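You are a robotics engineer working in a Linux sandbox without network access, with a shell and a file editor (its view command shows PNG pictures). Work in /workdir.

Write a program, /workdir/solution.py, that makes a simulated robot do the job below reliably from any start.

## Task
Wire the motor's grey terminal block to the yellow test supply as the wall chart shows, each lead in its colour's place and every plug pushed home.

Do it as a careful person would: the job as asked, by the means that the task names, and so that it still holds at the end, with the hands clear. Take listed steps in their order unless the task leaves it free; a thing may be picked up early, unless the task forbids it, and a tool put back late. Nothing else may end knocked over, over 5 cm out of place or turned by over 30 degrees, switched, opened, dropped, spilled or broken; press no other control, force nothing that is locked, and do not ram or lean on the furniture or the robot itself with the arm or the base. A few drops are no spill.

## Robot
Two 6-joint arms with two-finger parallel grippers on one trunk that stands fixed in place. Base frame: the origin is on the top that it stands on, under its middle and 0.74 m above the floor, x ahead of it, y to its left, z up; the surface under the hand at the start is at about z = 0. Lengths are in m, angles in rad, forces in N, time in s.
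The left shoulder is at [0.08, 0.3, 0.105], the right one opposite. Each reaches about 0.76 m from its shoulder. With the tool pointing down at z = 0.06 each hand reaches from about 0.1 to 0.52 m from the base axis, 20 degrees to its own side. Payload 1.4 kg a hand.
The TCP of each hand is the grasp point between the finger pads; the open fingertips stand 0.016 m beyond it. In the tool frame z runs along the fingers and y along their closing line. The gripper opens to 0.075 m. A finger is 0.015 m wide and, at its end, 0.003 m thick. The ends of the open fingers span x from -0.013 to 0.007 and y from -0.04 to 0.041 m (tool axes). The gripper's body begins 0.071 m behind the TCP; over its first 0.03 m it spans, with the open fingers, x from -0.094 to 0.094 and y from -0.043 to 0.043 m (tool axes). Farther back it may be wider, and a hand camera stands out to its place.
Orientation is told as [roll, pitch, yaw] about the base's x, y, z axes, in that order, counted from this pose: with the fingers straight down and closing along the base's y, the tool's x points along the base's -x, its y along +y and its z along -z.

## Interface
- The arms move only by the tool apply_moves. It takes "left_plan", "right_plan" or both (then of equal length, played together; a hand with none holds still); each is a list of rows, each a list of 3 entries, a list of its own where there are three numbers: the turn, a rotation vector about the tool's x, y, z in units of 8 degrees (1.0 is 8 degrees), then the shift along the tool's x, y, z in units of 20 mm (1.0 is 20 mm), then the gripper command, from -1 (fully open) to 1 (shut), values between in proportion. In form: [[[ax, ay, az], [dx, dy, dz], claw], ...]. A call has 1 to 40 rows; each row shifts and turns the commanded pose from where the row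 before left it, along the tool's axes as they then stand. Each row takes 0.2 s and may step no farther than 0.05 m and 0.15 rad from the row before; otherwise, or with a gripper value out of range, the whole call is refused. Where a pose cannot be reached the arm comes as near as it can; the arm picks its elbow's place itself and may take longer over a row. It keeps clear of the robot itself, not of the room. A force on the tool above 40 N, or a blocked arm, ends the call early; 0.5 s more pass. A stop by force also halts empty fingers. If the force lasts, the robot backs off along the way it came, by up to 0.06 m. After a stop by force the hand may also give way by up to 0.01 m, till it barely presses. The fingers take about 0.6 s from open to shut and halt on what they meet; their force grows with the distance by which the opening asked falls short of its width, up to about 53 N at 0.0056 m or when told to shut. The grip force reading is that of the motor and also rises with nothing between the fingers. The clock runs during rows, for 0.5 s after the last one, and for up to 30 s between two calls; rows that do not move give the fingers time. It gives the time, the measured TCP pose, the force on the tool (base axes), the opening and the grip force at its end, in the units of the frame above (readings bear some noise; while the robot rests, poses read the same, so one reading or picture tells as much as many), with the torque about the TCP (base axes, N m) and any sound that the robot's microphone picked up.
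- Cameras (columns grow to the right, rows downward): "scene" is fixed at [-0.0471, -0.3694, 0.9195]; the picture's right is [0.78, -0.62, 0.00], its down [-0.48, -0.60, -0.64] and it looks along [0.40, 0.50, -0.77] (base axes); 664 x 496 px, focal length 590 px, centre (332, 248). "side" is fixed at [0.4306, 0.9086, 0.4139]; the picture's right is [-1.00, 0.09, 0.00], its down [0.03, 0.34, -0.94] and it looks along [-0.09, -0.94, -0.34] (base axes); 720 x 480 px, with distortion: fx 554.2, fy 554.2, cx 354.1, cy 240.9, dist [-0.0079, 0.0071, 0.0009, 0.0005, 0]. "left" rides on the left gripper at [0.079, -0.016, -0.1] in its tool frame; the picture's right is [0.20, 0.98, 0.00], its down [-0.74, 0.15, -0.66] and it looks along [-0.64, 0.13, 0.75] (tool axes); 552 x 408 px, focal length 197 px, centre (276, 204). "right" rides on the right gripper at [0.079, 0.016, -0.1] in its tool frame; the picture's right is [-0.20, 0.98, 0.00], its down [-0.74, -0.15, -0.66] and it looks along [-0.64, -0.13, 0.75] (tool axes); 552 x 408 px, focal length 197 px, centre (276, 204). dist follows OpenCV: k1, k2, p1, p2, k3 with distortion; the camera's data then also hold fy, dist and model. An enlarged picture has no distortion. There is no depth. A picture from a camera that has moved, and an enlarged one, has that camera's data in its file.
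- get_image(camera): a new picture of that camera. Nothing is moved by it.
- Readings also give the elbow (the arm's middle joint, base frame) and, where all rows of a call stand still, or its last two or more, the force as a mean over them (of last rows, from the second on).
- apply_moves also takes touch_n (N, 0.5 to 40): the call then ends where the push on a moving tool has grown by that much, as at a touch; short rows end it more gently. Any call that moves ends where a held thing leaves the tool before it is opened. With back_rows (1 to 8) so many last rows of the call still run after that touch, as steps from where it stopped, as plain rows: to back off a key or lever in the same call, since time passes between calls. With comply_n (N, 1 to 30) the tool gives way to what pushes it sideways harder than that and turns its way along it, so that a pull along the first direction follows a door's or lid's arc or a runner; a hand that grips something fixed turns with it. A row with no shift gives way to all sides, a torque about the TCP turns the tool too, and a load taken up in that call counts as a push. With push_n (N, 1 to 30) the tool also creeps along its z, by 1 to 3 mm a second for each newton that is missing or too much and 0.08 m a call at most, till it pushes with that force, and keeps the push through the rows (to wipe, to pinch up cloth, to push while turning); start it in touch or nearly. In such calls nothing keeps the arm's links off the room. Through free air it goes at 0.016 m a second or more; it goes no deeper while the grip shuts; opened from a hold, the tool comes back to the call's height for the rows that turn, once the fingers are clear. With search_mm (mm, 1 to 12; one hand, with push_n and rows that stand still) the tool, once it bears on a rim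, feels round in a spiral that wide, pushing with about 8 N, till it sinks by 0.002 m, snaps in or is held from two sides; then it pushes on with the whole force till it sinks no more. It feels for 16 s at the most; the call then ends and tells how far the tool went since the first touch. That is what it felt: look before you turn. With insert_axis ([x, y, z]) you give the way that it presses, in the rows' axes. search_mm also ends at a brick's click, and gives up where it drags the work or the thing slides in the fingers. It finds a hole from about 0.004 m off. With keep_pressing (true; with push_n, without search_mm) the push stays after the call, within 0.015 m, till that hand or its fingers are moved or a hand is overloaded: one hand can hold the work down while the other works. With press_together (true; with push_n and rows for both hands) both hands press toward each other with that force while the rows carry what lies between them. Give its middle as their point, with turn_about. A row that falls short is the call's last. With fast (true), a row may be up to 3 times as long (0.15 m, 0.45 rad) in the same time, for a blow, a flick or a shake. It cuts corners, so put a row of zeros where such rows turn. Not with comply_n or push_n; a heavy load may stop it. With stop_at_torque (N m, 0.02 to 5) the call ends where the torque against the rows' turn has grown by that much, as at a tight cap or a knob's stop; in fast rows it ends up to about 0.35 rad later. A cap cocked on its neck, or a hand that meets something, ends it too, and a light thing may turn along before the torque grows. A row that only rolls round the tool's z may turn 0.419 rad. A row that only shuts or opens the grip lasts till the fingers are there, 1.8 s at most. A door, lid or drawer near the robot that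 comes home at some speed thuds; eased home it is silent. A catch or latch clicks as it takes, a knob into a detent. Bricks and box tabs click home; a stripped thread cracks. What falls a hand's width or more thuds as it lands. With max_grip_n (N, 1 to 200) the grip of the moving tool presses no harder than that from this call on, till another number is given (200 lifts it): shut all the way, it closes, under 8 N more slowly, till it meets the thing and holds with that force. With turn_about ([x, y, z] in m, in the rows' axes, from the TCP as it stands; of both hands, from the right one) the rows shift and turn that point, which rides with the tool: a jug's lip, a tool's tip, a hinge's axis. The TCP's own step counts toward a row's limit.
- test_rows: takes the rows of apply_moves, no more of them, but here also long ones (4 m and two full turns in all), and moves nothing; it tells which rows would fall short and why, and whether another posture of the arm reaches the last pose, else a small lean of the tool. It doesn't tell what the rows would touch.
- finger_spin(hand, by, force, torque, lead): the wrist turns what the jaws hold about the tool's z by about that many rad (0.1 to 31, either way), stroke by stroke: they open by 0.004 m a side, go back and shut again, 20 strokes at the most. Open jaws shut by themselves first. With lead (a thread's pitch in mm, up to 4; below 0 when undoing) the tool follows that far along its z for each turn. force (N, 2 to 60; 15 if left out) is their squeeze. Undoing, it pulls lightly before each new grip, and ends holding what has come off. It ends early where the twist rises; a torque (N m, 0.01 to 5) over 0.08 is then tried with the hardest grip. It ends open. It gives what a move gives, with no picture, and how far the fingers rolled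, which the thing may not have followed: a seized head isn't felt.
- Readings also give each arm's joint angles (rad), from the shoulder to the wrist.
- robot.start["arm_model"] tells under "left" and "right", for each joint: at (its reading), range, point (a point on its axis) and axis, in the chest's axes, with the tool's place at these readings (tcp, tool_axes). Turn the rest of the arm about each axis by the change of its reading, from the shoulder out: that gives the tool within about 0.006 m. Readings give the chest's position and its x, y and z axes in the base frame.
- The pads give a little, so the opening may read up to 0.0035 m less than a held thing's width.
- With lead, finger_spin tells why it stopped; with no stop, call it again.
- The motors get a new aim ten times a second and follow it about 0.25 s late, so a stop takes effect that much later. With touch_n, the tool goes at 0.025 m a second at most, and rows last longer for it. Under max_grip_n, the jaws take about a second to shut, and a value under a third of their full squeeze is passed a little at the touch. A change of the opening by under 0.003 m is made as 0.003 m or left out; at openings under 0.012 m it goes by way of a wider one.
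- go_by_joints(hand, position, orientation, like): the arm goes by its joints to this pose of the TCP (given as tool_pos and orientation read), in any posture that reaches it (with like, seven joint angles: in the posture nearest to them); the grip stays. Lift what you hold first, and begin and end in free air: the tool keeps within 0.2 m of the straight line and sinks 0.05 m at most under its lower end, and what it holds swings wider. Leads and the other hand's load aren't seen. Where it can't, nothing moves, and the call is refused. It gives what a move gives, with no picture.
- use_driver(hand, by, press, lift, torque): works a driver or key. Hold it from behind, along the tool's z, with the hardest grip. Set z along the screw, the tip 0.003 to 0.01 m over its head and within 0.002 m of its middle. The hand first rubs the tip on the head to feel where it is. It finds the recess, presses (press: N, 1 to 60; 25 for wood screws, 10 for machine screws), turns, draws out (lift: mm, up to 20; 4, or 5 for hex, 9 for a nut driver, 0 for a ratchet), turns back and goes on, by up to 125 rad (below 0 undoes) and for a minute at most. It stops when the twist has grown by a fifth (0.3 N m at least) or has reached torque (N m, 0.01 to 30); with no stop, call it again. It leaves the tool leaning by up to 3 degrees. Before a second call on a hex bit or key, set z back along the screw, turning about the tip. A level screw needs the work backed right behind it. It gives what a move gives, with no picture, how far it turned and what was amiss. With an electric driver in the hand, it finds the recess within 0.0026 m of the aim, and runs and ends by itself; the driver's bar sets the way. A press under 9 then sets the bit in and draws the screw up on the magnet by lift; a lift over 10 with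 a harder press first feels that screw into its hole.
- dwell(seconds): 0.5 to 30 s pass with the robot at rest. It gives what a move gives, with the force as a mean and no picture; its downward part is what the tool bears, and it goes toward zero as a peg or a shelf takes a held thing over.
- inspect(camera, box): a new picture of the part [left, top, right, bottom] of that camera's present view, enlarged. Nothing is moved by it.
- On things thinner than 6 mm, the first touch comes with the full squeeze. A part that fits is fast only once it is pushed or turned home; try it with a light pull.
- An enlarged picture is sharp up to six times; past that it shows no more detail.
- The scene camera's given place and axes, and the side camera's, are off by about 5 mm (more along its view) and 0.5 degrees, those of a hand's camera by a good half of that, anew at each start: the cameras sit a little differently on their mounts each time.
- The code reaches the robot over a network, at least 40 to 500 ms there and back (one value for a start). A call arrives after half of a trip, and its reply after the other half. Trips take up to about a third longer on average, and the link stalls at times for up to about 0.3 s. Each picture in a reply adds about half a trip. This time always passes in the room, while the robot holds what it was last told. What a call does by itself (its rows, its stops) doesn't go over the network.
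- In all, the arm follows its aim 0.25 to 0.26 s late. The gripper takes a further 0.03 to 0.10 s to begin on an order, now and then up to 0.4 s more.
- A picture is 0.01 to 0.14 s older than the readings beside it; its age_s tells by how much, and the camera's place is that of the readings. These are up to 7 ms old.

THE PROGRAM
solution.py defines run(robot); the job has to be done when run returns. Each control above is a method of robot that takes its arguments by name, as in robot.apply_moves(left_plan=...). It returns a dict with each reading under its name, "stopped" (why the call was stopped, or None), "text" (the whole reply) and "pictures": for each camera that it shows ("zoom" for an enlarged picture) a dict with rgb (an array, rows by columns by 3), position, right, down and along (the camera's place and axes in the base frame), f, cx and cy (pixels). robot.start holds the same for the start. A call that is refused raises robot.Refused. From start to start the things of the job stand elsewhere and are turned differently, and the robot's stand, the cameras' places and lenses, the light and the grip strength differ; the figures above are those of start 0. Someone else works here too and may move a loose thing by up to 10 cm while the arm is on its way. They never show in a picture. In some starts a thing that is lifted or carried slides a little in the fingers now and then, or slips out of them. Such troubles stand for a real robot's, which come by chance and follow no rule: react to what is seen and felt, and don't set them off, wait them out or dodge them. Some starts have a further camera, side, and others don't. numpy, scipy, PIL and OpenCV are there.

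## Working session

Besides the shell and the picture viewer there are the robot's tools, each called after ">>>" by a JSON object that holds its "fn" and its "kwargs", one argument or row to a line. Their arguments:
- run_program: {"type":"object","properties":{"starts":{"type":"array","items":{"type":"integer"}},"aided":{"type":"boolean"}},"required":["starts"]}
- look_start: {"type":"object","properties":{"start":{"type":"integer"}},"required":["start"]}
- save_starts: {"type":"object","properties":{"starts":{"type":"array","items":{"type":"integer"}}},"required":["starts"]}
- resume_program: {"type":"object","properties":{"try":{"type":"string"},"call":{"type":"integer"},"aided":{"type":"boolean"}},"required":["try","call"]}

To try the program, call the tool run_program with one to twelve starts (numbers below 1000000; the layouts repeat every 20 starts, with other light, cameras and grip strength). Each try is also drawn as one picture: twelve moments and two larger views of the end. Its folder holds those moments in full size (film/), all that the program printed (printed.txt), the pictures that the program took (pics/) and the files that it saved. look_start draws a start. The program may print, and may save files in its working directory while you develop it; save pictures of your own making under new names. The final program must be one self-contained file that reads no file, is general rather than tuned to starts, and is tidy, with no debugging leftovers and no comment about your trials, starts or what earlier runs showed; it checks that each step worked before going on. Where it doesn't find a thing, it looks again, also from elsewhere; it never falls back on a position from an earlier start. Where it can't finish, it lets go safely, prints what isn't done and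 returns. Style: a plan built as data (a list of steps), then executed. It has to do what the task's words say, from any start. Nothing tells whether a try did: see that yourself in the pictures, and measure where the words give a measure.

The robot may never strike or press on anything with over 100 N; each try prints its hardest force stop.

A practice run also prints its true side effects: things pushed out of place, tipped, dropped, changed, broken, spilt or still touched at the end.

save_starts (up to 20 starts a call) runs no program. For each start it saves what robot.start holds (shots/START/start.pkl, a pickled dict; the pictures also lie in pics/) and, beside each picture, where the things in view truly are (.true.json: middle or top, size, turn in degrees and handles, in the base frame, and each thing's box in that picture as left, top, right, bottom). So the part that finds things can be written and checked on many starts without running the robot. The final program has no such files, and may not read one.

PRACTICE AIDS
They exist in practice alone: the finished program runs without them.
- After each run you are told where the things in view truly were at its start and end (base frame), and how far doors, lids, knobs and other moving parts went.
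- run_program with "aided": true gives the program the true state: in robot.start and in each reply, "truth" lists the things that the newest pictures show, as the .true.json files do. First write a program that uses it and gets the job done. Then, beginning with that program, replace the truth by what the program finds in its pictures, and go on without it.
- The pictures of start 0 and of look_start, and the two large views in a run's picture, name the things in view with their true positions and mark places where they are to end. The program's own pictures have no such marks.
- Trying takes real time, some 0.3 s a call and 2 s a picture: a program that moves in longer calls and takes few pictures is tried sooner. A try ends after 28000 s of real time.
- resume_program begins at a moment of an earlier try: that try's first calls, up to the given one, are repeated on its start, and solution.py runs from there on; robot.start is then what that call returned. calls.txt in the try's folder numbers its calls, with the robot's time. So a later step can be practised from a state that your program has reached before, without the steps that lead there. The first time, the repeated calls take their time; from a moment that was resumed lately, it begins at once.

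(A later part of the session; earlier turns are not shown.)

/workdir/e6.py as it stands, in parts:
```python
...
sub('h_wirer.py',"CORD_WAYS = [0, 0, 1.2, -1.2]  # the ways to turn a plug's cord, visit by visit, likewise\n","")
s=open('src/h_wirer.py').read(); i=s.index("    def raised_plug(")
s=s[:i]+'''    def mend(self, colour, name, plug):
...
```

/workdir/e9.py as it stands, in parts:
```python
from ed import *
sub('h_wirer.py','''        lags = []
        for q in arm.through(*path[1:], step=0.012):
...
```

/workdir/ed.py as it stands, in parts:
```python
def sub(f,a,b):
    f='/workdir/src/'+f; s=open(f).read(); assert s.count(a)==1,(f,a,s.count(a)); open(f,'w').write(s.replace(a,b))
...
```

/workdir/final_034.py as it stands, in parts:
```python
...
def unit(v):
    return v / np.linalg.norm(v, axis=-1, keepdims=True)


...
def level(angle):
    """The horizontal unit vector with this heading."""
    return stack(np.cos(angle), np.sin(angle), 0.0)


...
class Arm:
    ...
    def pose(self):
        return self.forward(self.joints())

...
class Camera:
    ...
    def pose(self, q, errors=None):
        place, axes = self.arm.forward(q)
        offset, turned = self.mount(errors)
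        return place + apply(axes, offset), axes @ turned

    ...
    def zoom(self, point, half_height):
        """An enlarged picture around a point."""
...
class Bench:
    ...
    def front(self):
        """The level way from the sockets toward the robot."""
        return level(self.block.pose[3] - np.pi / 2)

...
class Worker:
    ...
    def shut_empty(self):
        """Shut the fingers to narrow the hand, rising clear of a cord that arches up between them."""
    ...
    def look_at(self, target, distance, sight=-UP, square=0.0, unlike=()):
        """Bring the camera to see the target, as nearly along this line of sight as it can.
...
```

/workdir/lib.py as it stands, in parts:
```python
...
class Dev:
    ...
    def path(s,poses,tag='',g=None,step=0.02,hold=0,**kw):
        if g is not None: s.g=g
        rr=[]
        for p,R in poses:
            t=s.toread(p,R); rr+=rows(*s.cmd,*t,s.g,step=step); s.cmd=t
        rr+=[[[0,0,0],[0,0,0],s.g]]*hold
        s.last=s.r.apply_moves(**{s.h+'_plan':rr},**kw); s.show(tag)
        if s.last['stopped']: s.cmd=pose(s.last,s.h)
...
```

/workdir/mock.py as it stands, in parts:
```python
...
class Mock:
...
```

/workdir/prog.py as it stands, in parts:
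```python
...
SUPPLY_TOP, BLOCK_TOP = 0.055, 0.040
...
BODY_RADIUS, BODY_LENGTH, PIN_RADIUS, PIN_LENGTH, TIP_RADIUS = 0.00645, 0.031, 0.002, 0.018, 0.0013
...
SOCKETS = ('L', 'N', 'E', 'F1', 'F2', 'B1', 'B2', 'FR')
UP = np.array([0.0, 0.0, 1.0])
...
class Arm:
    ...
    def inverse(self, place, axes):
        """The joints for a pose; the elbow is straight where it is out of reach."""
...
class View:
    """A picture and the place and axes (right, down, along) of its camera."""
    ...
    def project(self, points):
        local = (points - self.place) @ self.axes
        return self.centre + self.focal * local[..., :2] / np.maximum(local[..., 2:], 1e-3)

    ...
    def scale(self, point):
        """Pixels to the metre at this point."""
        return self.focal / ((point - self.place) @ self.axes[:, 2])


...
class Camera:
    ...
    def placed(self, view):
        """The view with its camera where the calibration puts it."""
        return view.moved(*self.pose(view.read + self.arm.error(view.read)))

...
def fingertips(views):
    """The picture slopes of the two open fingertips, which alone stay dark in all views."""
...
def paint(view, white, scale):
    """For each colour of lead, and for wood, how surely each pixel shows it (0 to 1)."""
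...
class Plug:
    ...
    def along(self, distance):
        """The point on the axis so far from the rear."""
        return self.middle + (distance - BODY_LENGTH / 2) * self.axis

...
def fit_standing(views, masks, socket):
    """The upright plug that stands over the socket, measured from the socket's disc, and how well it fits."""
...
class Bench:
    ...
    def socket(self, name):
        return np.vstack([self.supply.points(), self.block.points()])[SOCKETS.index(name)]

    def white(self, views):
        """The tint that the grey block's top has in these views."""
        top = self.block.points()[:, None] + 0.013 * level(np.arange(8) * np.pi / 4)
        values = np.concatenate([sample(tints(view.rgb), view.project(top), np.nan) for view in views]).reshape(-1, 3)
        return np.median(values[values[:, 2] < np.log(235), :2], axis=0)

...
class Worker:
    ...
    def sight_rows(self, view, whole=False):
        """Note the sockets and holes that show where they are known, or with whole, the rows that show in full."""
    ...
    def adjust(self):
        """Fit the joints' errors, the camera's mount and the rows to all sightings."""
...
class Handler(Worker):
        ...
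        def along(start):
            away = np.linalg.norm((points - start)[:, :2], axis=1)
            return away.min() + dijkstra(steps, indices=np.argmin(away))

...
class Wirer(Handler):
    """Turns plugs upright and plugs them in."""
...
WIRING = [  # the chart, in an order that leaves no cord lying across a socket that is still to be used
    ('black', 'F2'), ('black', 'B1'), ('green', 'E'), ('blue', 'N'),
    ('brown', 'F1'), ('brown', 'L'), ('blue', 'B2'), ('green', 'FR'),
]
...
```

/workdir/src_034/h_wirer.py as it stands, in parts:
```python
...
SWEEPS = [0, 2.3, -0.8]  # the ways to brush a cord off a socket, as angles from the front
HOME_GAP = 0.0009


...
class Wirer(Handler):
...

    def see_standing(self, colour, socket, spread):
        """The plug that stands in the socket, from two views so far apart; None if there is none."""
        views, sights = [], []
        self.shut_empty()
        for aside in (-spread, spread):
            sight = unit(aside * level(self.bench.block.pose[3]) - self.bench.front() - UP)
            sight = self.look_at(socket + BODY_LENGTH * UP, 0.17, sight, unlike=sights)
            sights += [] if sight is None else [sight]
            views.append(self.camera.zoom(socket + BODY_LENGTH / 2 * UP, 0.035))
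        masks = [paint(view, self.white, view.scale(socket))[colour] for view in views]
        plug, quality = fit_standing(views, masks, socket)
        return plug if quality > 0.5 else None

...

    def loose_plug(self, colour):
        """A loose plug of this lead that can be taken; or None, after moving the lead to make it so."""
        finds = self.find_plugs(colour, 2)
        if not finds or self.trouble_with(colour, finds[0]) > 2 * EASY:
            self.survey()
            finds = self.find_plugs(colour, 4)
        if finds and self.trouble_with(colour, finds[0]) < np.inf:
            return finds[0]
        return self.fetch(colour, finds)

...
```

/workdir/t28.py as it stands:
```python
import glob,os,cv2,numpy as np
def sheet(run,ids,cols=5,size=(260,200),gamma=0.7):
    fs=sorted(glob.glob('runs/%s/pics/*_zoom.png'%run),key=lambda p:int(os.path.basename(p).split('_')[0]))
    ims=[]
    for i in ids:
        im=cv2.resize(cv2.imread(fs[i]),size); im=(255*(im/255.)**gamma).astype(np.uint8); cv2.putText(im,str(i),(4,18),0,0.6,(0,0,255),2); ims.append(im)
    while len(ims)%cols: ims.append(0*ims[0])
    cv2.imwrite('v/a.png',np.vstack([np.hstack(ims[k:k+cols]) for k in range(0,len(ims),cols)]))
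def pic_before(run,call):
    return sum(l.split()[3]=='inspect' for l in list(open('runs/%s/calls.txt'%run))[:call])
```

View /workdir/v/a.png

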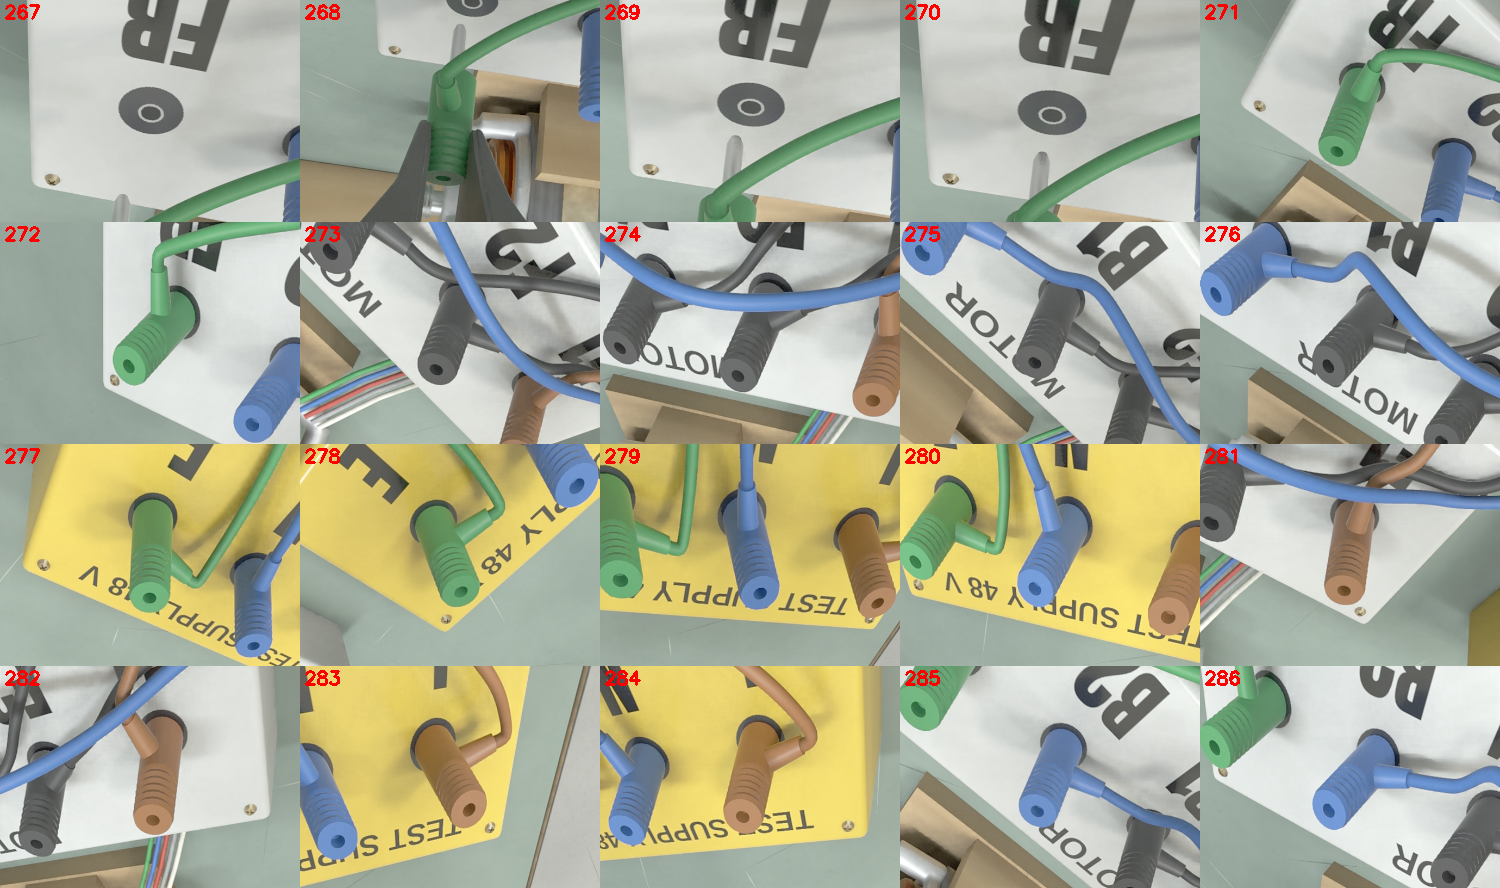

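View /workdir/runs/034_start81/film.png

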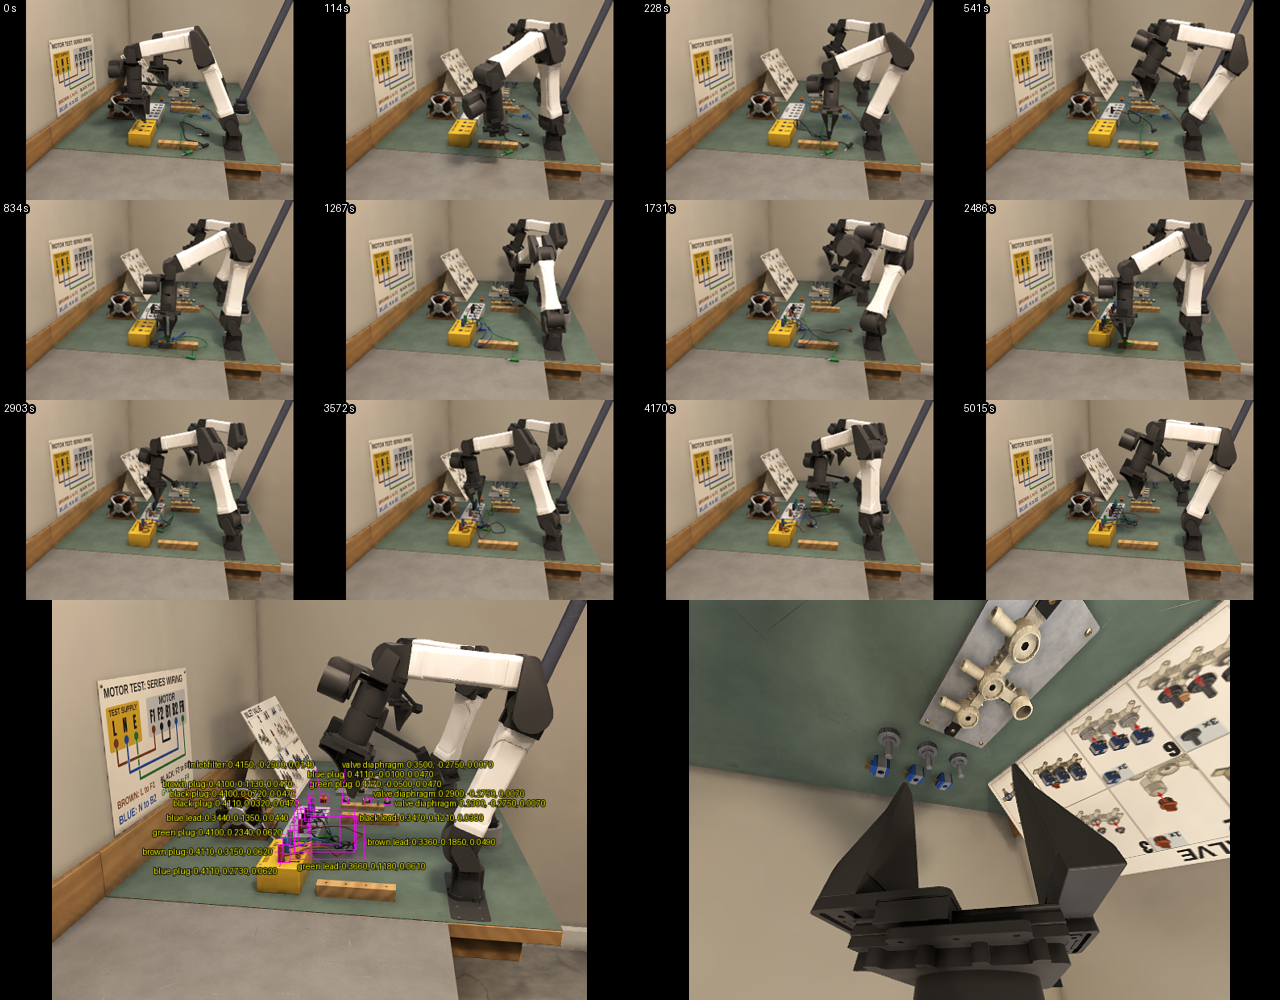

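```bash
cd /workdir; python3 - <<'E'
import t28
for c in (608,734,805,863,922,1031):
    L=[l.split() for l in open('runs/034_start74/calls.txt')]
    print(c,t28.pic_before('034_start74',c),''.join({'inspect':'*','go_by_joints':'J'}.get(l[3],'.') for l in L[c-16:c+12]))
print([ (c,t28.pic_before('034_start81',c)) for c in (1331,1553,1636,1748,1856,1975,2054,2156,2253,2349,2464)])
p=t28.pic_before('034_start81',1553)
t28.sheet('034_start81',range(p-20,p),cols=5,size=(280,207),gamma=0.6)
E
```

```text
608 143 ............*.*J..**.**.**.*
734 178 .....*.*..*.*.*J..**.**.**.*
805 204 ..........*.*.*J..**.**.**.*
863 227 ..........*.*.*J..**.**.**.*
922 249 ..........*.*.*J..**.**.**.*
1031 279 **...*.........J............
[(1331, 367), (1553, 417), (1636, 447), (1748, 499), (1856, 540), (1975, 588), (2054, 620), (2156, 660), (2253, 698), (2349, 735), (2464, 779)]
```

View /workdir/v/a.png

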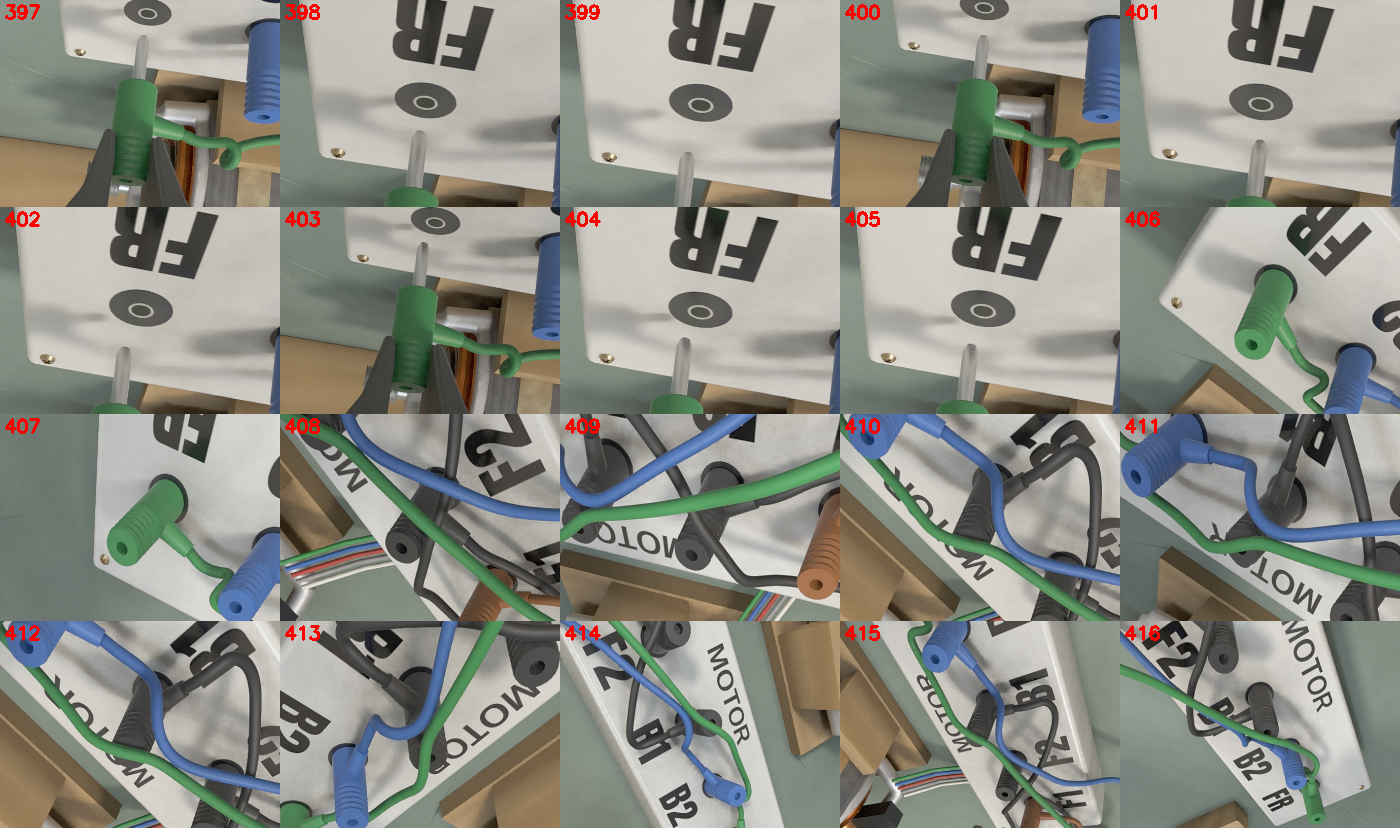

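```bash
cd /workdir; cat runs/034_start81/pics/$(ls runs/034_start81/pics | grep zoom.json | head -1); echo; cat > t30.py <<'E'
"""offline: calibrate a run from its pictures, then collect the check views"""
import sys,glob,os,json,pickle,mock
from prog import *
def pic(f):
    d=json.load(open(f[:-4]+'.json')); d['rgb']=cv2.imread(f)[...,::-1].copy(); return d
START=pickle.load(open('runs/031_start52/calls.pkl','rb'))[2]
SHIFT={0:(0,0),7:(0,0),**{k:(.05,.15) for k in (3,5,13,15)},**{k:(.05,.35) for k in (2,6,11,18)}}
def load(run):
    fs=sorted(glob.glob('runs/%s/pics/*_zoom.png'%run),key=lambda p:int(os.path.basename(p).split('_')[0]))
    w=Wirer(mock.Mock(START),'left'); C=w.camera; dx,dy=SHIFT.get(int(run.split('start')[1])%20,(.05,.05))
    def view(k,rgb=True):
        v=View(pic(fs[k]) if rgb else dict(json.load(open(fs[k][:-4]+'.json')),rgb=None)); axes=v.axes@C.nominal[1].T; v.read=w.arm.inverse(v.place-axes@C.nominal[0],axes); return C.placed(v)
    w.bench.supply.pose=np.array([.363+dx,.228+dy,SUPPLY_TOP,-np.pi/2]); w.bench.block.pose=np.array([.363+dx,-.017+dy,BLOCK_TOP,-np.pi/2])
    ids=[k for k in range(22) if abs(view(k,False).focal/C.whole.focal-2)<0.15][:12]; views=[view(k) for k in ids]
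    for v in views: w.sight_rows(v,whole=True); w.sightings and w.adjust()
    w.tips=fingertips(views)
    for _ in range(2):
        w.adjust(); w.sightings=[]
        for v in views: w.sight_rows(v)
    res=w.adjust(); w.white=w.bench.white([C.placed(v) for v in views]); return w,view,len(fs),res
COL={n:c for c,n in WIRING}
if __name__=='__main__':
  for run in sys.argv[1:]:
    w,view,n,res=load(run); hits=[]
    for k in range(20,n):
        v=view(k,False)
        for name in SOCKETS:
            p=w.bench.socket(name)+BODY_LENGTH/2*UP; s=v.scale(p)
            if s>0 and np.linalg.norm(v.project(p)-[276,204])/s<0.004 and abs(204/s-0.035)<0.003 and np.linalg.norm(v.place-p)>0.16: hits.append((k,name))
    out=[]; i=0
    while i<len(hits)-1:
        (k,name),(k2,name2)=hits[i:i+2]
        if k2!=k+1 or name!=name2: i+=1; continue
        i+=2; S=w.bench.socket(name); V=[view(k),view(k2)]; P=[paint(v,w.white,v.scale(S)) for v in V]
        plug,q=fit_standing(V,[p[COL[name]] for p in P],S)
        out.append(dict(run=run,k=k,name=name,q=q,gap=plug.along(BODY_LENGTH)[2]-S[2],S=S,white=w.white,views=[dict(place=v.place,axes=v.axes,focal=v.focal,centre=v.centre) for v in V],plug=plug.middle))
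    pickle.dump(out,open('runs/%s/checks.pkl'%run,'wb')); print(run,'res %.2f'%(res*1e3),len(out),flush=True)
E
time python3 t30.py 034_start81; python3 -c "
import pickle
for c in pickle.load(open('runs/034_start81/checks.pkl','rb')): print(c['k'],c['name'],'%.2f %.1f'%(c['q'],c['gap']*1e3),end=' | ')"
```

```text
{"position": [0.3073, 0.3084, 0.2466], "right": [0.1609, 0.9854, 0.0548], "down": [0.4826, -0.127, 0.8666], "along": [0.861, -0.1131, -0.496], "f": 302.2, "cx": 276.0, "cy": 312.8, "age_s": 0.02}
034_start81 res 0.41 52
64 F2 0.76 0.1 | 123 B1 0.73 -0.5 | 142 E 0.80 -0.2 | 180 N 0.78 -0.6 | 218 F1 0.82 -0.5 | 298 L 0.76 -0.5 | 362 B2 0.82 -0.4 | 406 FR 0.82 -0.2 | 408 F2 0.62 -0.4 | 410 B1 0.36 3.3 | 412 B1 0.36 2.7 | 437 F2 0.23 2.8 | 439 F2 0.23 -4.0 | 485 F2 0.23 4.6 | 487 F2 0.23 -3.0 | 526 F2 0.22 3.6 | 528 F2 0.16 13.8 | 574 F2 0.22 3.3 | 576 F2 0.16 14.4 | 608 B1 0.65 -0.1 | 610 E 0.22 8.4 | 612 E 0.23 11.0 | 650 E 0.22 4.1 | 652 E 0.23 11.7 | 687 E 0.22 4.4 | 689 E 0.23 11.5 | 721 E 0.22 8.3 | 723 E 0.22 9.5 | 762 N 0.78 0.0 | 764 F1 0.80 0.7 | 766 L 0.72 -0.5 | 768 B2 0.82 0.2 | 770 FR 0.80 -0.2 | 772 F2 0.22 5.3 | 774 F2 0.16 16.0 | 809 F2 0.72 -0.4 | 811 E 0.22 3.6 | 813 E 0.23 8.7 | 829 E 0.80 -0.1 | 831 F2 0.72 -0.4 | 833 B1 0.71 -0.1 | 835 N 0.78 -0.2 | 837 F1 0.81 1.0 | 839 F1 0.81 0.8 | 841 F1 0.73 0.4 | 844 F2 0.73 -0.5 | 846 B1 0.73 -0.1 | 848 E 0.80 -0.2 | 850 N 0.79 -0.3 | 852 L 0.80 -0.2 | 854 B2 0.81 0.2 | 856 FR 0.80 -0.1 | 
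real	0m13.372s
user	0m12.762s
sys	0m0.156s
```

```bash
cd /workdir; R=$(cd runs; ls -d 031_* 033_* 034_*); echo $R | tr ' ' '\n' | OMP_NUM_THREADS=1 xargs -P2 -n5 python3 t30.py 2>&1 | tr '\n' ';' | cut -c1-1200; cat > t31.py <<'E'
import pickle,glob,os,numpy as np,cv2
from prog import *
COL={n:c for c,n in WIRING}
ALL=[c for f in sorted(glob.glob('runs/03[134]_*/checks.pkl')) for c in pickle.load(open(f,'rb'))]
FS={}
def views(c):
    if c['run'] not in FS: FS[c['run']]=sorted(glob.glob('runs/%s/pics/*_zoom.png'%c['run']),key=lambda p:int(os.path.basename(p).split('_')[0]))
    out=[]
    for j,d in enumerate(c['views']):
        v=View.__new__(View); v.__dict__.update(d); v.rgb=cv2.imread(FS[c['run']][c['k']+j])[...,::-1].copy(); out.append(v)
    return out
def sheet(cs,text,cols=3,size=(230,170)):
    ims=[]
    for c in cs:
        im=np.hstack([cv2.resize(v.rgb[...,::-1],size) for v in views(c)]); im=(255*(im/255.)**0.6).astype(np.uint8)
        cv2.putText(im,'%s %d %s %s'%(c['run'][-2:],c['k'],c['name'],text(c)),(4,16),0,0.55,(0,0,255),2); ims.append(im)
    while len(ims)%cols: ims.append(0*ims[0])
    cv2.imwrite('v/a.png',np.vstack([np.hstack(ims[k:k+cols]) for k in range(0,len(ims),cols)]))
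if __name__=='__main__':
    q=np.array([c['q'] for c in ALL]); print(len(q),np.histogram(q,np.arange(0,0.95,0.05))[0])
    sheet(sorted([c for c in ALL if 0.27<c['q']<0.6],key=lambda c:c['q'])[:24],lambda c:'q%.2f g%.1f'%(c['q'],c['gap']*1e3))
E
python3 t31.py
```

```text
031_start57 res 0.46 26;031_start52 res 0.26 29;031_start58 res 0.24 17;031_start53 res 0.21 15;031_start54 res 0.41 25;031_start59 res 0.25 43;031_start55 res 0.37 25;031_start60 res 0.30 29;031_start56 res 0.33 15;031_start61 res 0.36 27;033_start62 res 0.25 22;033_start63 res 0.34 15;033_start67 res 0.24 35;033_start64 res 0.23 15;033_start68 res 0.33 25;033_start65 res 0.23 15;033_start66 res 0.22 15;034_start72 res 0.35 6;033_start69 res 0.46 71;034_start73 res 0.24 15;034_start74 res 0.38 15;033_start70 res 0.28 36;034_start75 res 0.36 39;033_start71 res 0.26 42;034_start76 res 0.34 35;034_start77 res 0.51 16;034_start78 res 0.25 15;034_start79 res 0.32 27;034_start80 res 0.28 15;034_start81 res 0.41 52;
777 [  0   0   0  22  27   3   1   2   2   5   6   3  19  42 204 290 151   0]
```

View /workdir/v/a.png

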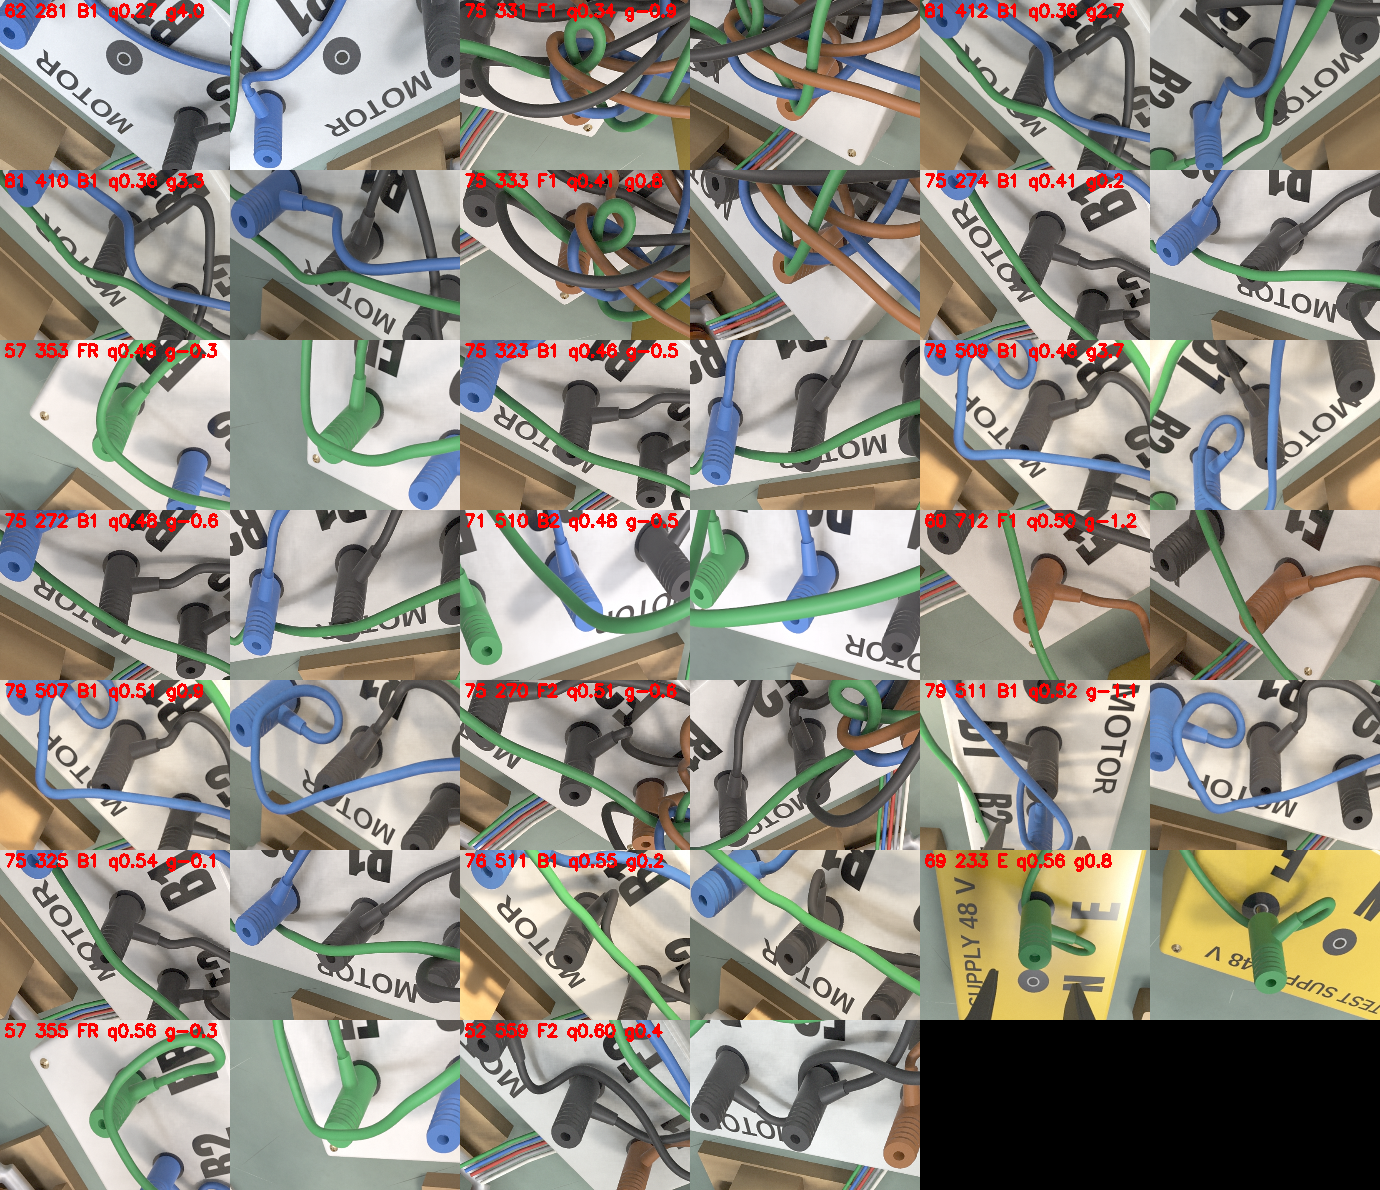

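```bash
cd /workdir; cat src/z_res.py; python3 - <<'E'
import pickle,t28
for r in ('034_start75','034_start79','033_start69'):
    print(r,' | '.join('%d %s %.2f %.1f'%(c['k'],c['name'],c['q'],c['gap']*1e3) for c in pickle.load(open('runs/%s/checks.pkl'%r,'rb'))))
def call_of(run,pic):
    n=0
    for l in open('runs/%s/calls.txt'%run):
        if l.split()[3]=='inspect':
            if n==pic: return int(l.split()[0])
            n+=1
print(call_of('034_start81',409),call_of('034_start75',271),call_of('034_start79',506))
import t31,numpy as np
e=[c for c in t31.ALL if c['q']<0.3]; print(sorted(round(c['q'],2) for c in e)[-8:])
print(sorted((round(c['gap']*1e3,1),round(c['q'],2)) for c in t31.ALL if c['q']>0.3 and c['gap']>0.0009))
E
```

```text
import sys,pickle; sys.path.insert(0,'/workdir')
import harness
exec(open('/workdir/res_cfg.py').read())
def run(robot):
    robot=harness.Logged(robot); harness.trace(globals(),robot)
    try:
        robot.start=harness.load('/workdir/runs/'+RUN)[0][2]
        S=pickle.load(open('/workdir/runs/'+RUN+'/state.pkl','rb'))
        w=Wirer(robot,'left'); asked=w.arm.aim-w.arm.error(w.arm.aim-w.arm.error(w.arm.aim))
        w.arm.errors=S['err']; w.camera.errors=S['cam']; w.white=S['white']; w.arm.aim=asked+w.arm.error(asked); w.arm.opening=0.026
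        w.bench.supply.pose,w.bench.block.pose=S['rows'][:2]
        for p in S['rows'][2:]:
            r=Row(4,RACK_PITCH,RACK_TOP,RACK_HOLE); r.pose=p; r.proven=True; w.bench.racks.append(r)
        w.guesses={c:[] for c in COLOURS}
        dev(w)
    except Exception:
        import traceback; robot.say(traceback.format_exc())
    robot.say('END',robot.wall,harness.time.time()-robot.t0,harness.time.process_time())
034_start75 56 F2 0.72 -0.1 | 92 B1 0.72 -0.2 | 111 E 0.79 0.3 | 133 N 0.81 0.0 | 157 F1 0.63 0.9 | 159 F1 0.61 -0.6 | 195 L 0.80 0.2 | 217 B2 0.79 3.2 | 219 B2 0.78 2.9 | 221 B2 0.79 2.9 | 223 B2 0.78 2.9 | 238 B2 0.77 -0.3 | 240 F2 0.72 -0.2 | 242 B1 0.72 -0.3 | 244 E 0.79 0.2 | 246 N 0.81 -0.2 | 248 F1 0.81 -0.1 | 250 L 0.79 -0.4 | 252 B2 0.78 -0.2 | 268 FR 0.83 -0.2 | 270 F2 0.51 -0.6 | 272 B1 0.48 -0.6 | 274 B1 0.41 0.2 | 323 B1 0.46 -0.5 | 325 B1 0.54 -0.1 | 327 E 0.79 -0.4 | 329 N 0.80 0.4 | 331 F1 0.34 -0.9 | 333 F1 0.41 0.8 | 348 F1 0.79 -0.3 | 350 F2 0.73 -0.0 | 352 B1 0.65 -0.3 | 354 B1 0.69 -0.6 | 356 E 0.80 -0.2 | 358 N 0.76 0.2 | 360 F1 0.81 -0.4 | 362 L 0.81 -0.7 | 364 B2 0.80 -0.0 | 366 FR 0.83 -0.1
034_start79 62 F2 0.76 0.3 | 94 B1 0.71 3.2 | 96 B1 0.72 2.8 | 98 B1 0.70 3.0 | 100 B1 0.72 2.9 | 112 B1 0.72 0.3 | 114 F2 0.71 0.2 | 116 B1 0.72 0.2 | 142 E 0.74 0.2 | 158 N 0.73 0.3 | 292 F1 0.74 0.0 | 364 L 0.22 5.1 | 366 L 0.21 8.2 | 388 L 0.74 0.2 | 430 B2 0.78 0.1 | 503 FR 0.83 0.3 | 505 F2 0.71 0.3 | 507 B1 0.51 0.9 | 509 B1 0.46 3.7 | 511 B1 0.52 -1.1 | 514 F2 0.69 0.0 | 516 E 0.75 -0.2 | 518 N 0.74 -0.3 | 520 F1 0.69 -0.4 | 522 L 0.76 -0.2 | 524 B2 0.76 -0.2 | 526 FR 0.81 0.5
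033_start69 85 F2 0.74 -0.5 | 187 B1 0.74 -0.7 | 225 E 0.78 3.1 | 227 E 0.78 2.8 | 229 E 0.78 3.2 | 231 E 0.78 2.5 | 233 E 0.56 0.8 | 235 E 0.78 9.2 | 262 E 0.80 2.9 | 264 E 0.80 3.0 | 266 F2 0.74 -0.6 | 268 B1 0.73 -0.8 | 270 E 0.80 3.1 | 272 E 0.77 2.6 | 298 E 0.80 3.6 | 300 E 0.78 3.6 | 302 F2 0.73 -0.6 | 304 B1 0.73 -0.8 | 320 N 0.76 0.0 | 362 F1 0.77 2.9 | 364 F1 0.79 2.8 | 366 F1 0.78 3.2 | 368 F1 0.79 2.8 | 388 F1 0.79 2.7 | 390 F1 0.79 2.8 | 392 F2 0.76 -0.8 | 394 B1 0.72 -0.9 | 396 N 0.77 -0.2 | 398 F1 0.79 2.5 | 400 F1 0.79 2.8 | 412 F1 0.75 2.7 | 414 F1 0.79 2.7 | 416 F2 0.78 -0.8 | 418 B1 0.73 -0.8 | 420 N 0.77 -0.3 | 422 F1 0.73 2.4 | 424 F1 0.79 2.7 | 436 F1 0.74 3.0 | 438 F1 0.80 2.7 | 440 F2 0.78 -0.8 | 442 B1 0.73 -0.6 | 444 N 0.77 -0.2 | 476 L 0.73 -0.0 | 545 B2 0.79 -0.3 | 605 FR 0.82 -0.7 | 607 F2 0.76 -0.4 | 609 B1 0.72 -0.8 | 611 N 0.78 -0.4 | 613 L 0.78 -0.5 | 615 B2 0.77 -0.4 | 617 E 0.76 5.3 | 619 E 0.76 4.8 | 631 E 0.79 -0.2 | 633 F2 0.76 -0.5 | 635 B1 0.73 -0.5 | 637 E 0.82 -0.0 | 639 N 0.78 -0.2 | 641 L 0.77 -0.5 | 643 B2 0.77 -0.5 | 645 FR 0.80 -1.1 | 647 F1 0.75 2.4 | 649 F1 0.80 2.4 | 661 F1 0.79 -0.8 | 663 F2 0.76 -0.5 | 665 B1 0.72 -0.7 | 667 E 0.80 0.1 | 669 N 0.78 -0.2 | 671 F1 0.78 -0.8 | 673 L 0.77 0.1 | 675 B2 0.76 -0.4 | 677 FR 0.81 -1.0
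1535 1172 1937
[np.float64(0.23), np.float64(0.24), np.float64(0.24), np.float64(0.24), np.float64(0.25), np.float64(0.25), np.float64(0.27), np.float64(0.27)]
[(np.float64(0.9), np.float64(0.51)), (np.float64(0.9), np.float64(0.65)), (np.float64(0.9), np.float64(0.65)), (np.float64(1.0), np.float64(0.81)), (np.float64(1.5), np.float64(0.74)), (np.float64(1.6), np.float64(0.72)), (np.float64(1.8), np.float64(0.74)), (np.float64(1.8), np.float64(0.79)), (np.float64(1.8), np.float64(0.81)), (np.float64(1.9), np.float64(0.75)), (np.float64(1.9), np.float64(0.75)), (np.float64(2.2), np.float64(0.65)), (np.float64(2.2), np.float64(0.68)), (np.float64(2.3), np.float64(0.73)), (np.float64(2.4), np.float64(0.66)), (np.float64(2.4), np.float64(0.69)), (np.float64(2.4), np.float64(0.69)), (np.float64(2.4), np.float64(0.7)), (np.float64(2.4), np.float64(0.73)), (np.float64(2.4), np.float64(0.74)), (np.float64(2.4), np.float64(0.75)), (np.float64(2.4), np.float64(0.8)), (np.float64(2.5), np.float64(0.65)), (np.float64(2.5), np.float64(0.68)), (np.float64(2.5), np.float64(0.77)), (np.float64(2.5), np.float64(0.77)), (np.float64(2.5), np.float64(0.78)), (np.float64(2.5), np.float64(0.79)), (np.float64(2.5), np.float64(0.79)), (np.float64(2.6), np.float64(0.64)), (np.float64(2.6), np.float64(0.77)), (np.float64(2.6), np.float64(0.78)), (np.float64(2.6), np.float64(0.79)), (np.float64(2.7), np.float64(0.36)), (np.float64(2.7), np.float64(0.7)), (np.float64(2.7), np.float64(0.75)), (np.float64(2.7), np.float64(0.77)), (np.float64(2.7), np.float64(0.77)), (np.float64(2.7), np.float64(0.78)), (np.float64(2.7), np.float64(0.79)), (np.float64(2.7), np.float64(0.79)), (np.float64(2.7), np.float64(0.79)), (np.float64(2.7), np.float64(0.8)), (np.float64(2.7), np.float64(0.8)), (np.float64(2.7),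 np.float64(0.8)), (np.float64(2.8), np.float64(0.7)), (np.float64(2.8), np.float64(0.72)), (np.float64(2.8), np.float64(0.74)), (np.float64(2.8), np.float64(0.75)), (np.float64(2.8), np.float64(0.77)), (np.float64(2.8), np.float64(0.77)), (np.float64(2.8), np.float64(0.77)), (np.float64(2.8), np.float64(0.78)), (np.float64(2.8), np.float64(0.78)), (np.float64(2.8), np.float64(0.78)), (np.float64(2.8), np.float64(0.79)), (np.float64(2.8), np.float64(0.79)), (np.float64(2.8), np.float64(0.79)), (np.float64(2.8), np.float64(0.79)), (np.float64(2.9), np.float64(0.72)), (np.float64(2.9), np.float64(0.72)), (np.float64(2.9), np.float64(0.75)), (np.float64(2.9), np.float64(0.75)), (np.float64(2.9), np.float64(0.75)), (np.float64(2.9), np.float64(0.77)), (np.float64(2.9), np.float64(0.77)), (np.float64(2.9), np.float64(0.78)), (np.float64(2.9), np.float64(0.78)), (np.float64(2.9), np.float64(0.79)), (np.float64(2.9), np.float64(0.8)), (np.float64(3.0), np.float64(0.7)), (np.float64(3.0), np.float64(0.72)), (np.float64(3.0), np.float64(0.74)), (np.float64(3.0), np.float64(0.74)), (np.float64(3.0), np.float64(0.75)), (np.float64(3.0), np.float64(0.75)), (np.float64(3.0), np.float64(0.76)), (np.float64(3.0), np.float64(0.78)), (np.float64(3.0), np.float64(0.79)), (np.float64(3.0), np.float64(0.79)), (np.float64(3.0), np.float64(0.8)), (np.float64(3.1), np.float64(0.72)), (np.float64(3.1), np.float64(0.74)), (np.float64(3.1), np.float64(0.75)), (np.float64(3.1), np.float64(0.76)), (np.float64(3.1), np.float64(0.76)), (np.float64(3.1), np.float64(0.78)), (np.float64(3.1), np.float64(0.8)), (np.float64(3.2), np.float64(0.71)), (np.float64(3.2), np.float64(0.73)), (np.float64(3.2), np.float64(0.78)), (np.float64(3.2), np.float64(0.78)), (np.float64(3.2), np.float64(0.78)), (np.float64(3.2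), np.float64(0.79)), (np.float64(3.3), np.float64(0.36)), (np.float64(3.3), np.float64(0.73)), (np.float64(3.3), np.float64(0.74)), (np.float64(3.3), np.float64(0.75)), (np.float64(3.4), np.float64(0.74)), (np.float64(3.5), np.float64(0.73)), (np.float64(3.5), np.float64(0.73)), (np.float64(3.5), np.float64(0.74)), (np.float64(3.6), np.float64(0.7)), (np.float64(3.6), np.float64(0.78)), (np.float64(3.6), np.float64(0.8)), (np.float64(3.7), np.float64(0.46)), (np.float64(3.7), np.float64(0.7)), (np.float64(4.8), np.float64(0.76)), (np.float64(5.3), np.float64(0.76)), (np.float64(5.3), np.float64(0.8)), (np.float64(5.4), np.float64(0.82)), (np.float64(5.5), np.float64(0.78)), (np.float64(5.6), np.float64(0.77)), (np.float64(9.2), np.float64(0.78))]
```

```bash
cd /workdir; cat > e10.py <<'E'
from ed import *
s=open('src/h_wirer.py').read()
a=s.index('    def see_standing('); b=s.index('    def loose_plug(')
s=s[:a]+'''    def see_standing(self, colour, socket, aside, ahead):
        """The plug in the socket, as it shows from both sides along lines of sight with these slants."""
        views, sights = [], []
        self.shut_empty()
        for side in (-1, 1):
            sight = unit(side * aside * level(self.bench.block.pose[3]) - ahead * self.bench.front() - UP)
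            sight = self.look_at(socket + BODY_LENGTH * UP, 0.17, sight, unlike=sights)
            sights += [] if sight is None else [sight]
            views.append(self.camera.zoom(socket + BODY_LENGTH / 2 * UP, 0.035))
        masks = [paint(view, self.white, view.scale(socket))[colour] for view in views]
        plug, quality = fit_standing(views, masks, socket)
        return Look(plug, plug.along(BODY_LENGTH)[2] - socket[2], quality)

    def check(self, colour, name):
        """Note whether a plug stands in the socket, and whether it is home. Returns it, or None.

        Cords may hide it in part: then a faint sight of a plug that was left there will do,
        and one that was home is not taken for raised.
        """
        socket, looks, expected = self.bench.socket(name), [], name in self.bench.plugged
        self.bench.plugged[name] = colour
        for slants in CHECK_SLANTS:
            look = self.see_standing(colour, socket, *slants)
            looks.append(look)
            seated = look.quality > SEEN and -1.5 * HOME_GAP < look.gap < HOME_GAP
            if seated or sum(one.quality > CLEAR for one in looks) == 2:
                break
        else:
            look = max(looks, key=lambda one: one.quality)
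        if look.quality < SEEN and not (expected and np.mean([one.quality for one in looks]) > FAINT):
            del self.bench.plugged[name]
            self.guesses[colour].append(socket + 0.02 * UP)
            return None
        if look.gap < HOME_GAP or look.quality < CLEAR and name in self.once_home:
            self.home.add(name)
            self.once_home.add(name)
        return look.plug

'''+s[b:]
open('src/h_wirer.py','w').write(s)
sub('h_wirer.py','''HOME_GAP = 0.0009
''','''CHECK_SLANTS = [(0.5, 1.0), (0.9, 1.0), (0.7, 0.3)]  # of the lines of sight: along the row, and from the front
HOME_GAP = 0.0009  # the widest gap under a plug that is home
FAINT, SEEN, CLEAR = 0.3, 0.5, 0.6  # how well a standing plug fits the pictures
Look = namedtuple('Look', 'plug gap quality')
''')
E
python3 e10.py; bash mk.sh z_res; python3 lint.py; python3 - <<'E'
import t30,pickle,shutil,os
for run in ('034_start81','034_start75','034_start79'):
    w,view,n,res=t30.load(run)
    pickle.dump(dict(rows=[w.bench.supply.pose,w.bench.block.pose],err=w.arm.errors,cam=w.camera.errors,white=w.white),open('runs/%s/state.pkl'%run,'wb'))
    pickle.dump(('start',{},t30.START),open('runs/%s/calls.pkl'%run,'wb'))
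E
cat > res_cfg.py <<'E'
import os
RUN='034_'+os.getcwd().split('_')[-1]
def dev(w):
    say=w.arm.robot.say; w.arm.opening=0
    w.bench.plugged={n:c for c,n in WIRING}; w.once_home=set(SOCKETS)
    for c,n in WIRING:
        l=w.see_standing(c,w.bench.socket(n),*CHECK_SLANTS[2]); say('STEEP',n,'q%.2f gap %.1f'%(l.quality,l.gap*1e3))
    for c,n in (('black','B1'),('brown','F1')):
        p=w.check(c,n); say('CHECK',n,p is not None,n in w.home)
E
sed -n '1533,1537p' runs/034_start81/calls.txt
```

```text
unused ['run']
attrs stored only set()
through undefined {'start', 'step'}
2037 lines; longest 120 0 over 120
1533 2637.5 s inspect
1534 2640.6 s apply_moves
1535 2641.1 s inspect
1536 2642.9 s apply_moves
1537 2645.7 s apply_moves
```

>>> {"fn": "resume_program", "kwargs": {
  "try": "034_start81",
  "call": 1535
}}

```text
start 81: the program ran to its end; ended at 2781 s after 62 calls; force stops 0; side effects: none; picture: runs/035_start81/film.png
truly, at the start (base frame, m): black lead middle [0.232, 0.179, 0.006]; black plug middle [0.174, 0.316, 0.007], turned -43.0 degrees; black plug middle [0.173, 0.21, 0.007], turned -87.0 degrees; green lead middle [0.261, 0.178, 0.008]; green plug middle [0.233, 0.381, 0.007], turned -46.0 degrees; green plug middle [0.237, -0.008, 0.006], turned -13.0 degrees; brown lead middle [0.123, -0.04, 0.005]; brown plug middle [0.056, 0.163, 0.006], turned -88.0 degrees; brown plug middle [0.195, -0.179, 0.008], turned -81.0 degrees; blue lead middle [0.273, -0.057, 0.008]; blue plug middle [0.152, -0.03, 0.006], turned 135.0 degrees; blue plug middle [0.401, -0.195, 0.007], turned 179.0 degrees; inlet filter middle [0.415, -0.25, 0.014], turned -90.0 degrees; valve diaphragm middle [0.35, -0.275, 0.007], turned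 90.0 degrees; valve plunger middle [0.337, -0.21, 0.019], turned 90.0 degrees; valve diaphragm middle [0.29, -0.275, 0.007], turned 90.0 degrees
truly, at the end (base frame, m): black lead middle [0.399, 0.133, 0.054]; black plug middle [0.41, 0.03, 0.047], turned 176.0 degrees; black plug middle [0.413, 0.076, 0.047], turned 115.0 degrees; green lead middle [0.394, 0.116, 0.075]; green plug middle [0.416, -0.05, 0.047], turned 71.0 degrees; green plug middle [0.412, 0.236, 0.062], turned 138.0 degrees; brown lead middle [0.402, 0.232, 0.063]; brown plug middle [0.41, 0.318, 0.062], turned 165.0 degrees; brown plug middle [0.41, 0.115, 0.047], turned 167.0 degrees; blue lead middle [0.372, 0.149, 0.065]; blue plug middle [0.41, 0.276, 0.062], turned 172.0 degrees; blue plug middle [0.413, -0.008, 0.047], turned 111.0 degrees; valve diaphragm middle [0.23, -0.275, 0.007], turned 90.0 degrees; valve diaphragm middle [0.29, -0.275, 0.007], turned 90.0 degrees; valve diaphragm middle [0.35, -0.275, 0.007], turned 90.0 degrees; inlet filter middle [0.415, -0.25, 0.014], turned -90.0 degrees
```

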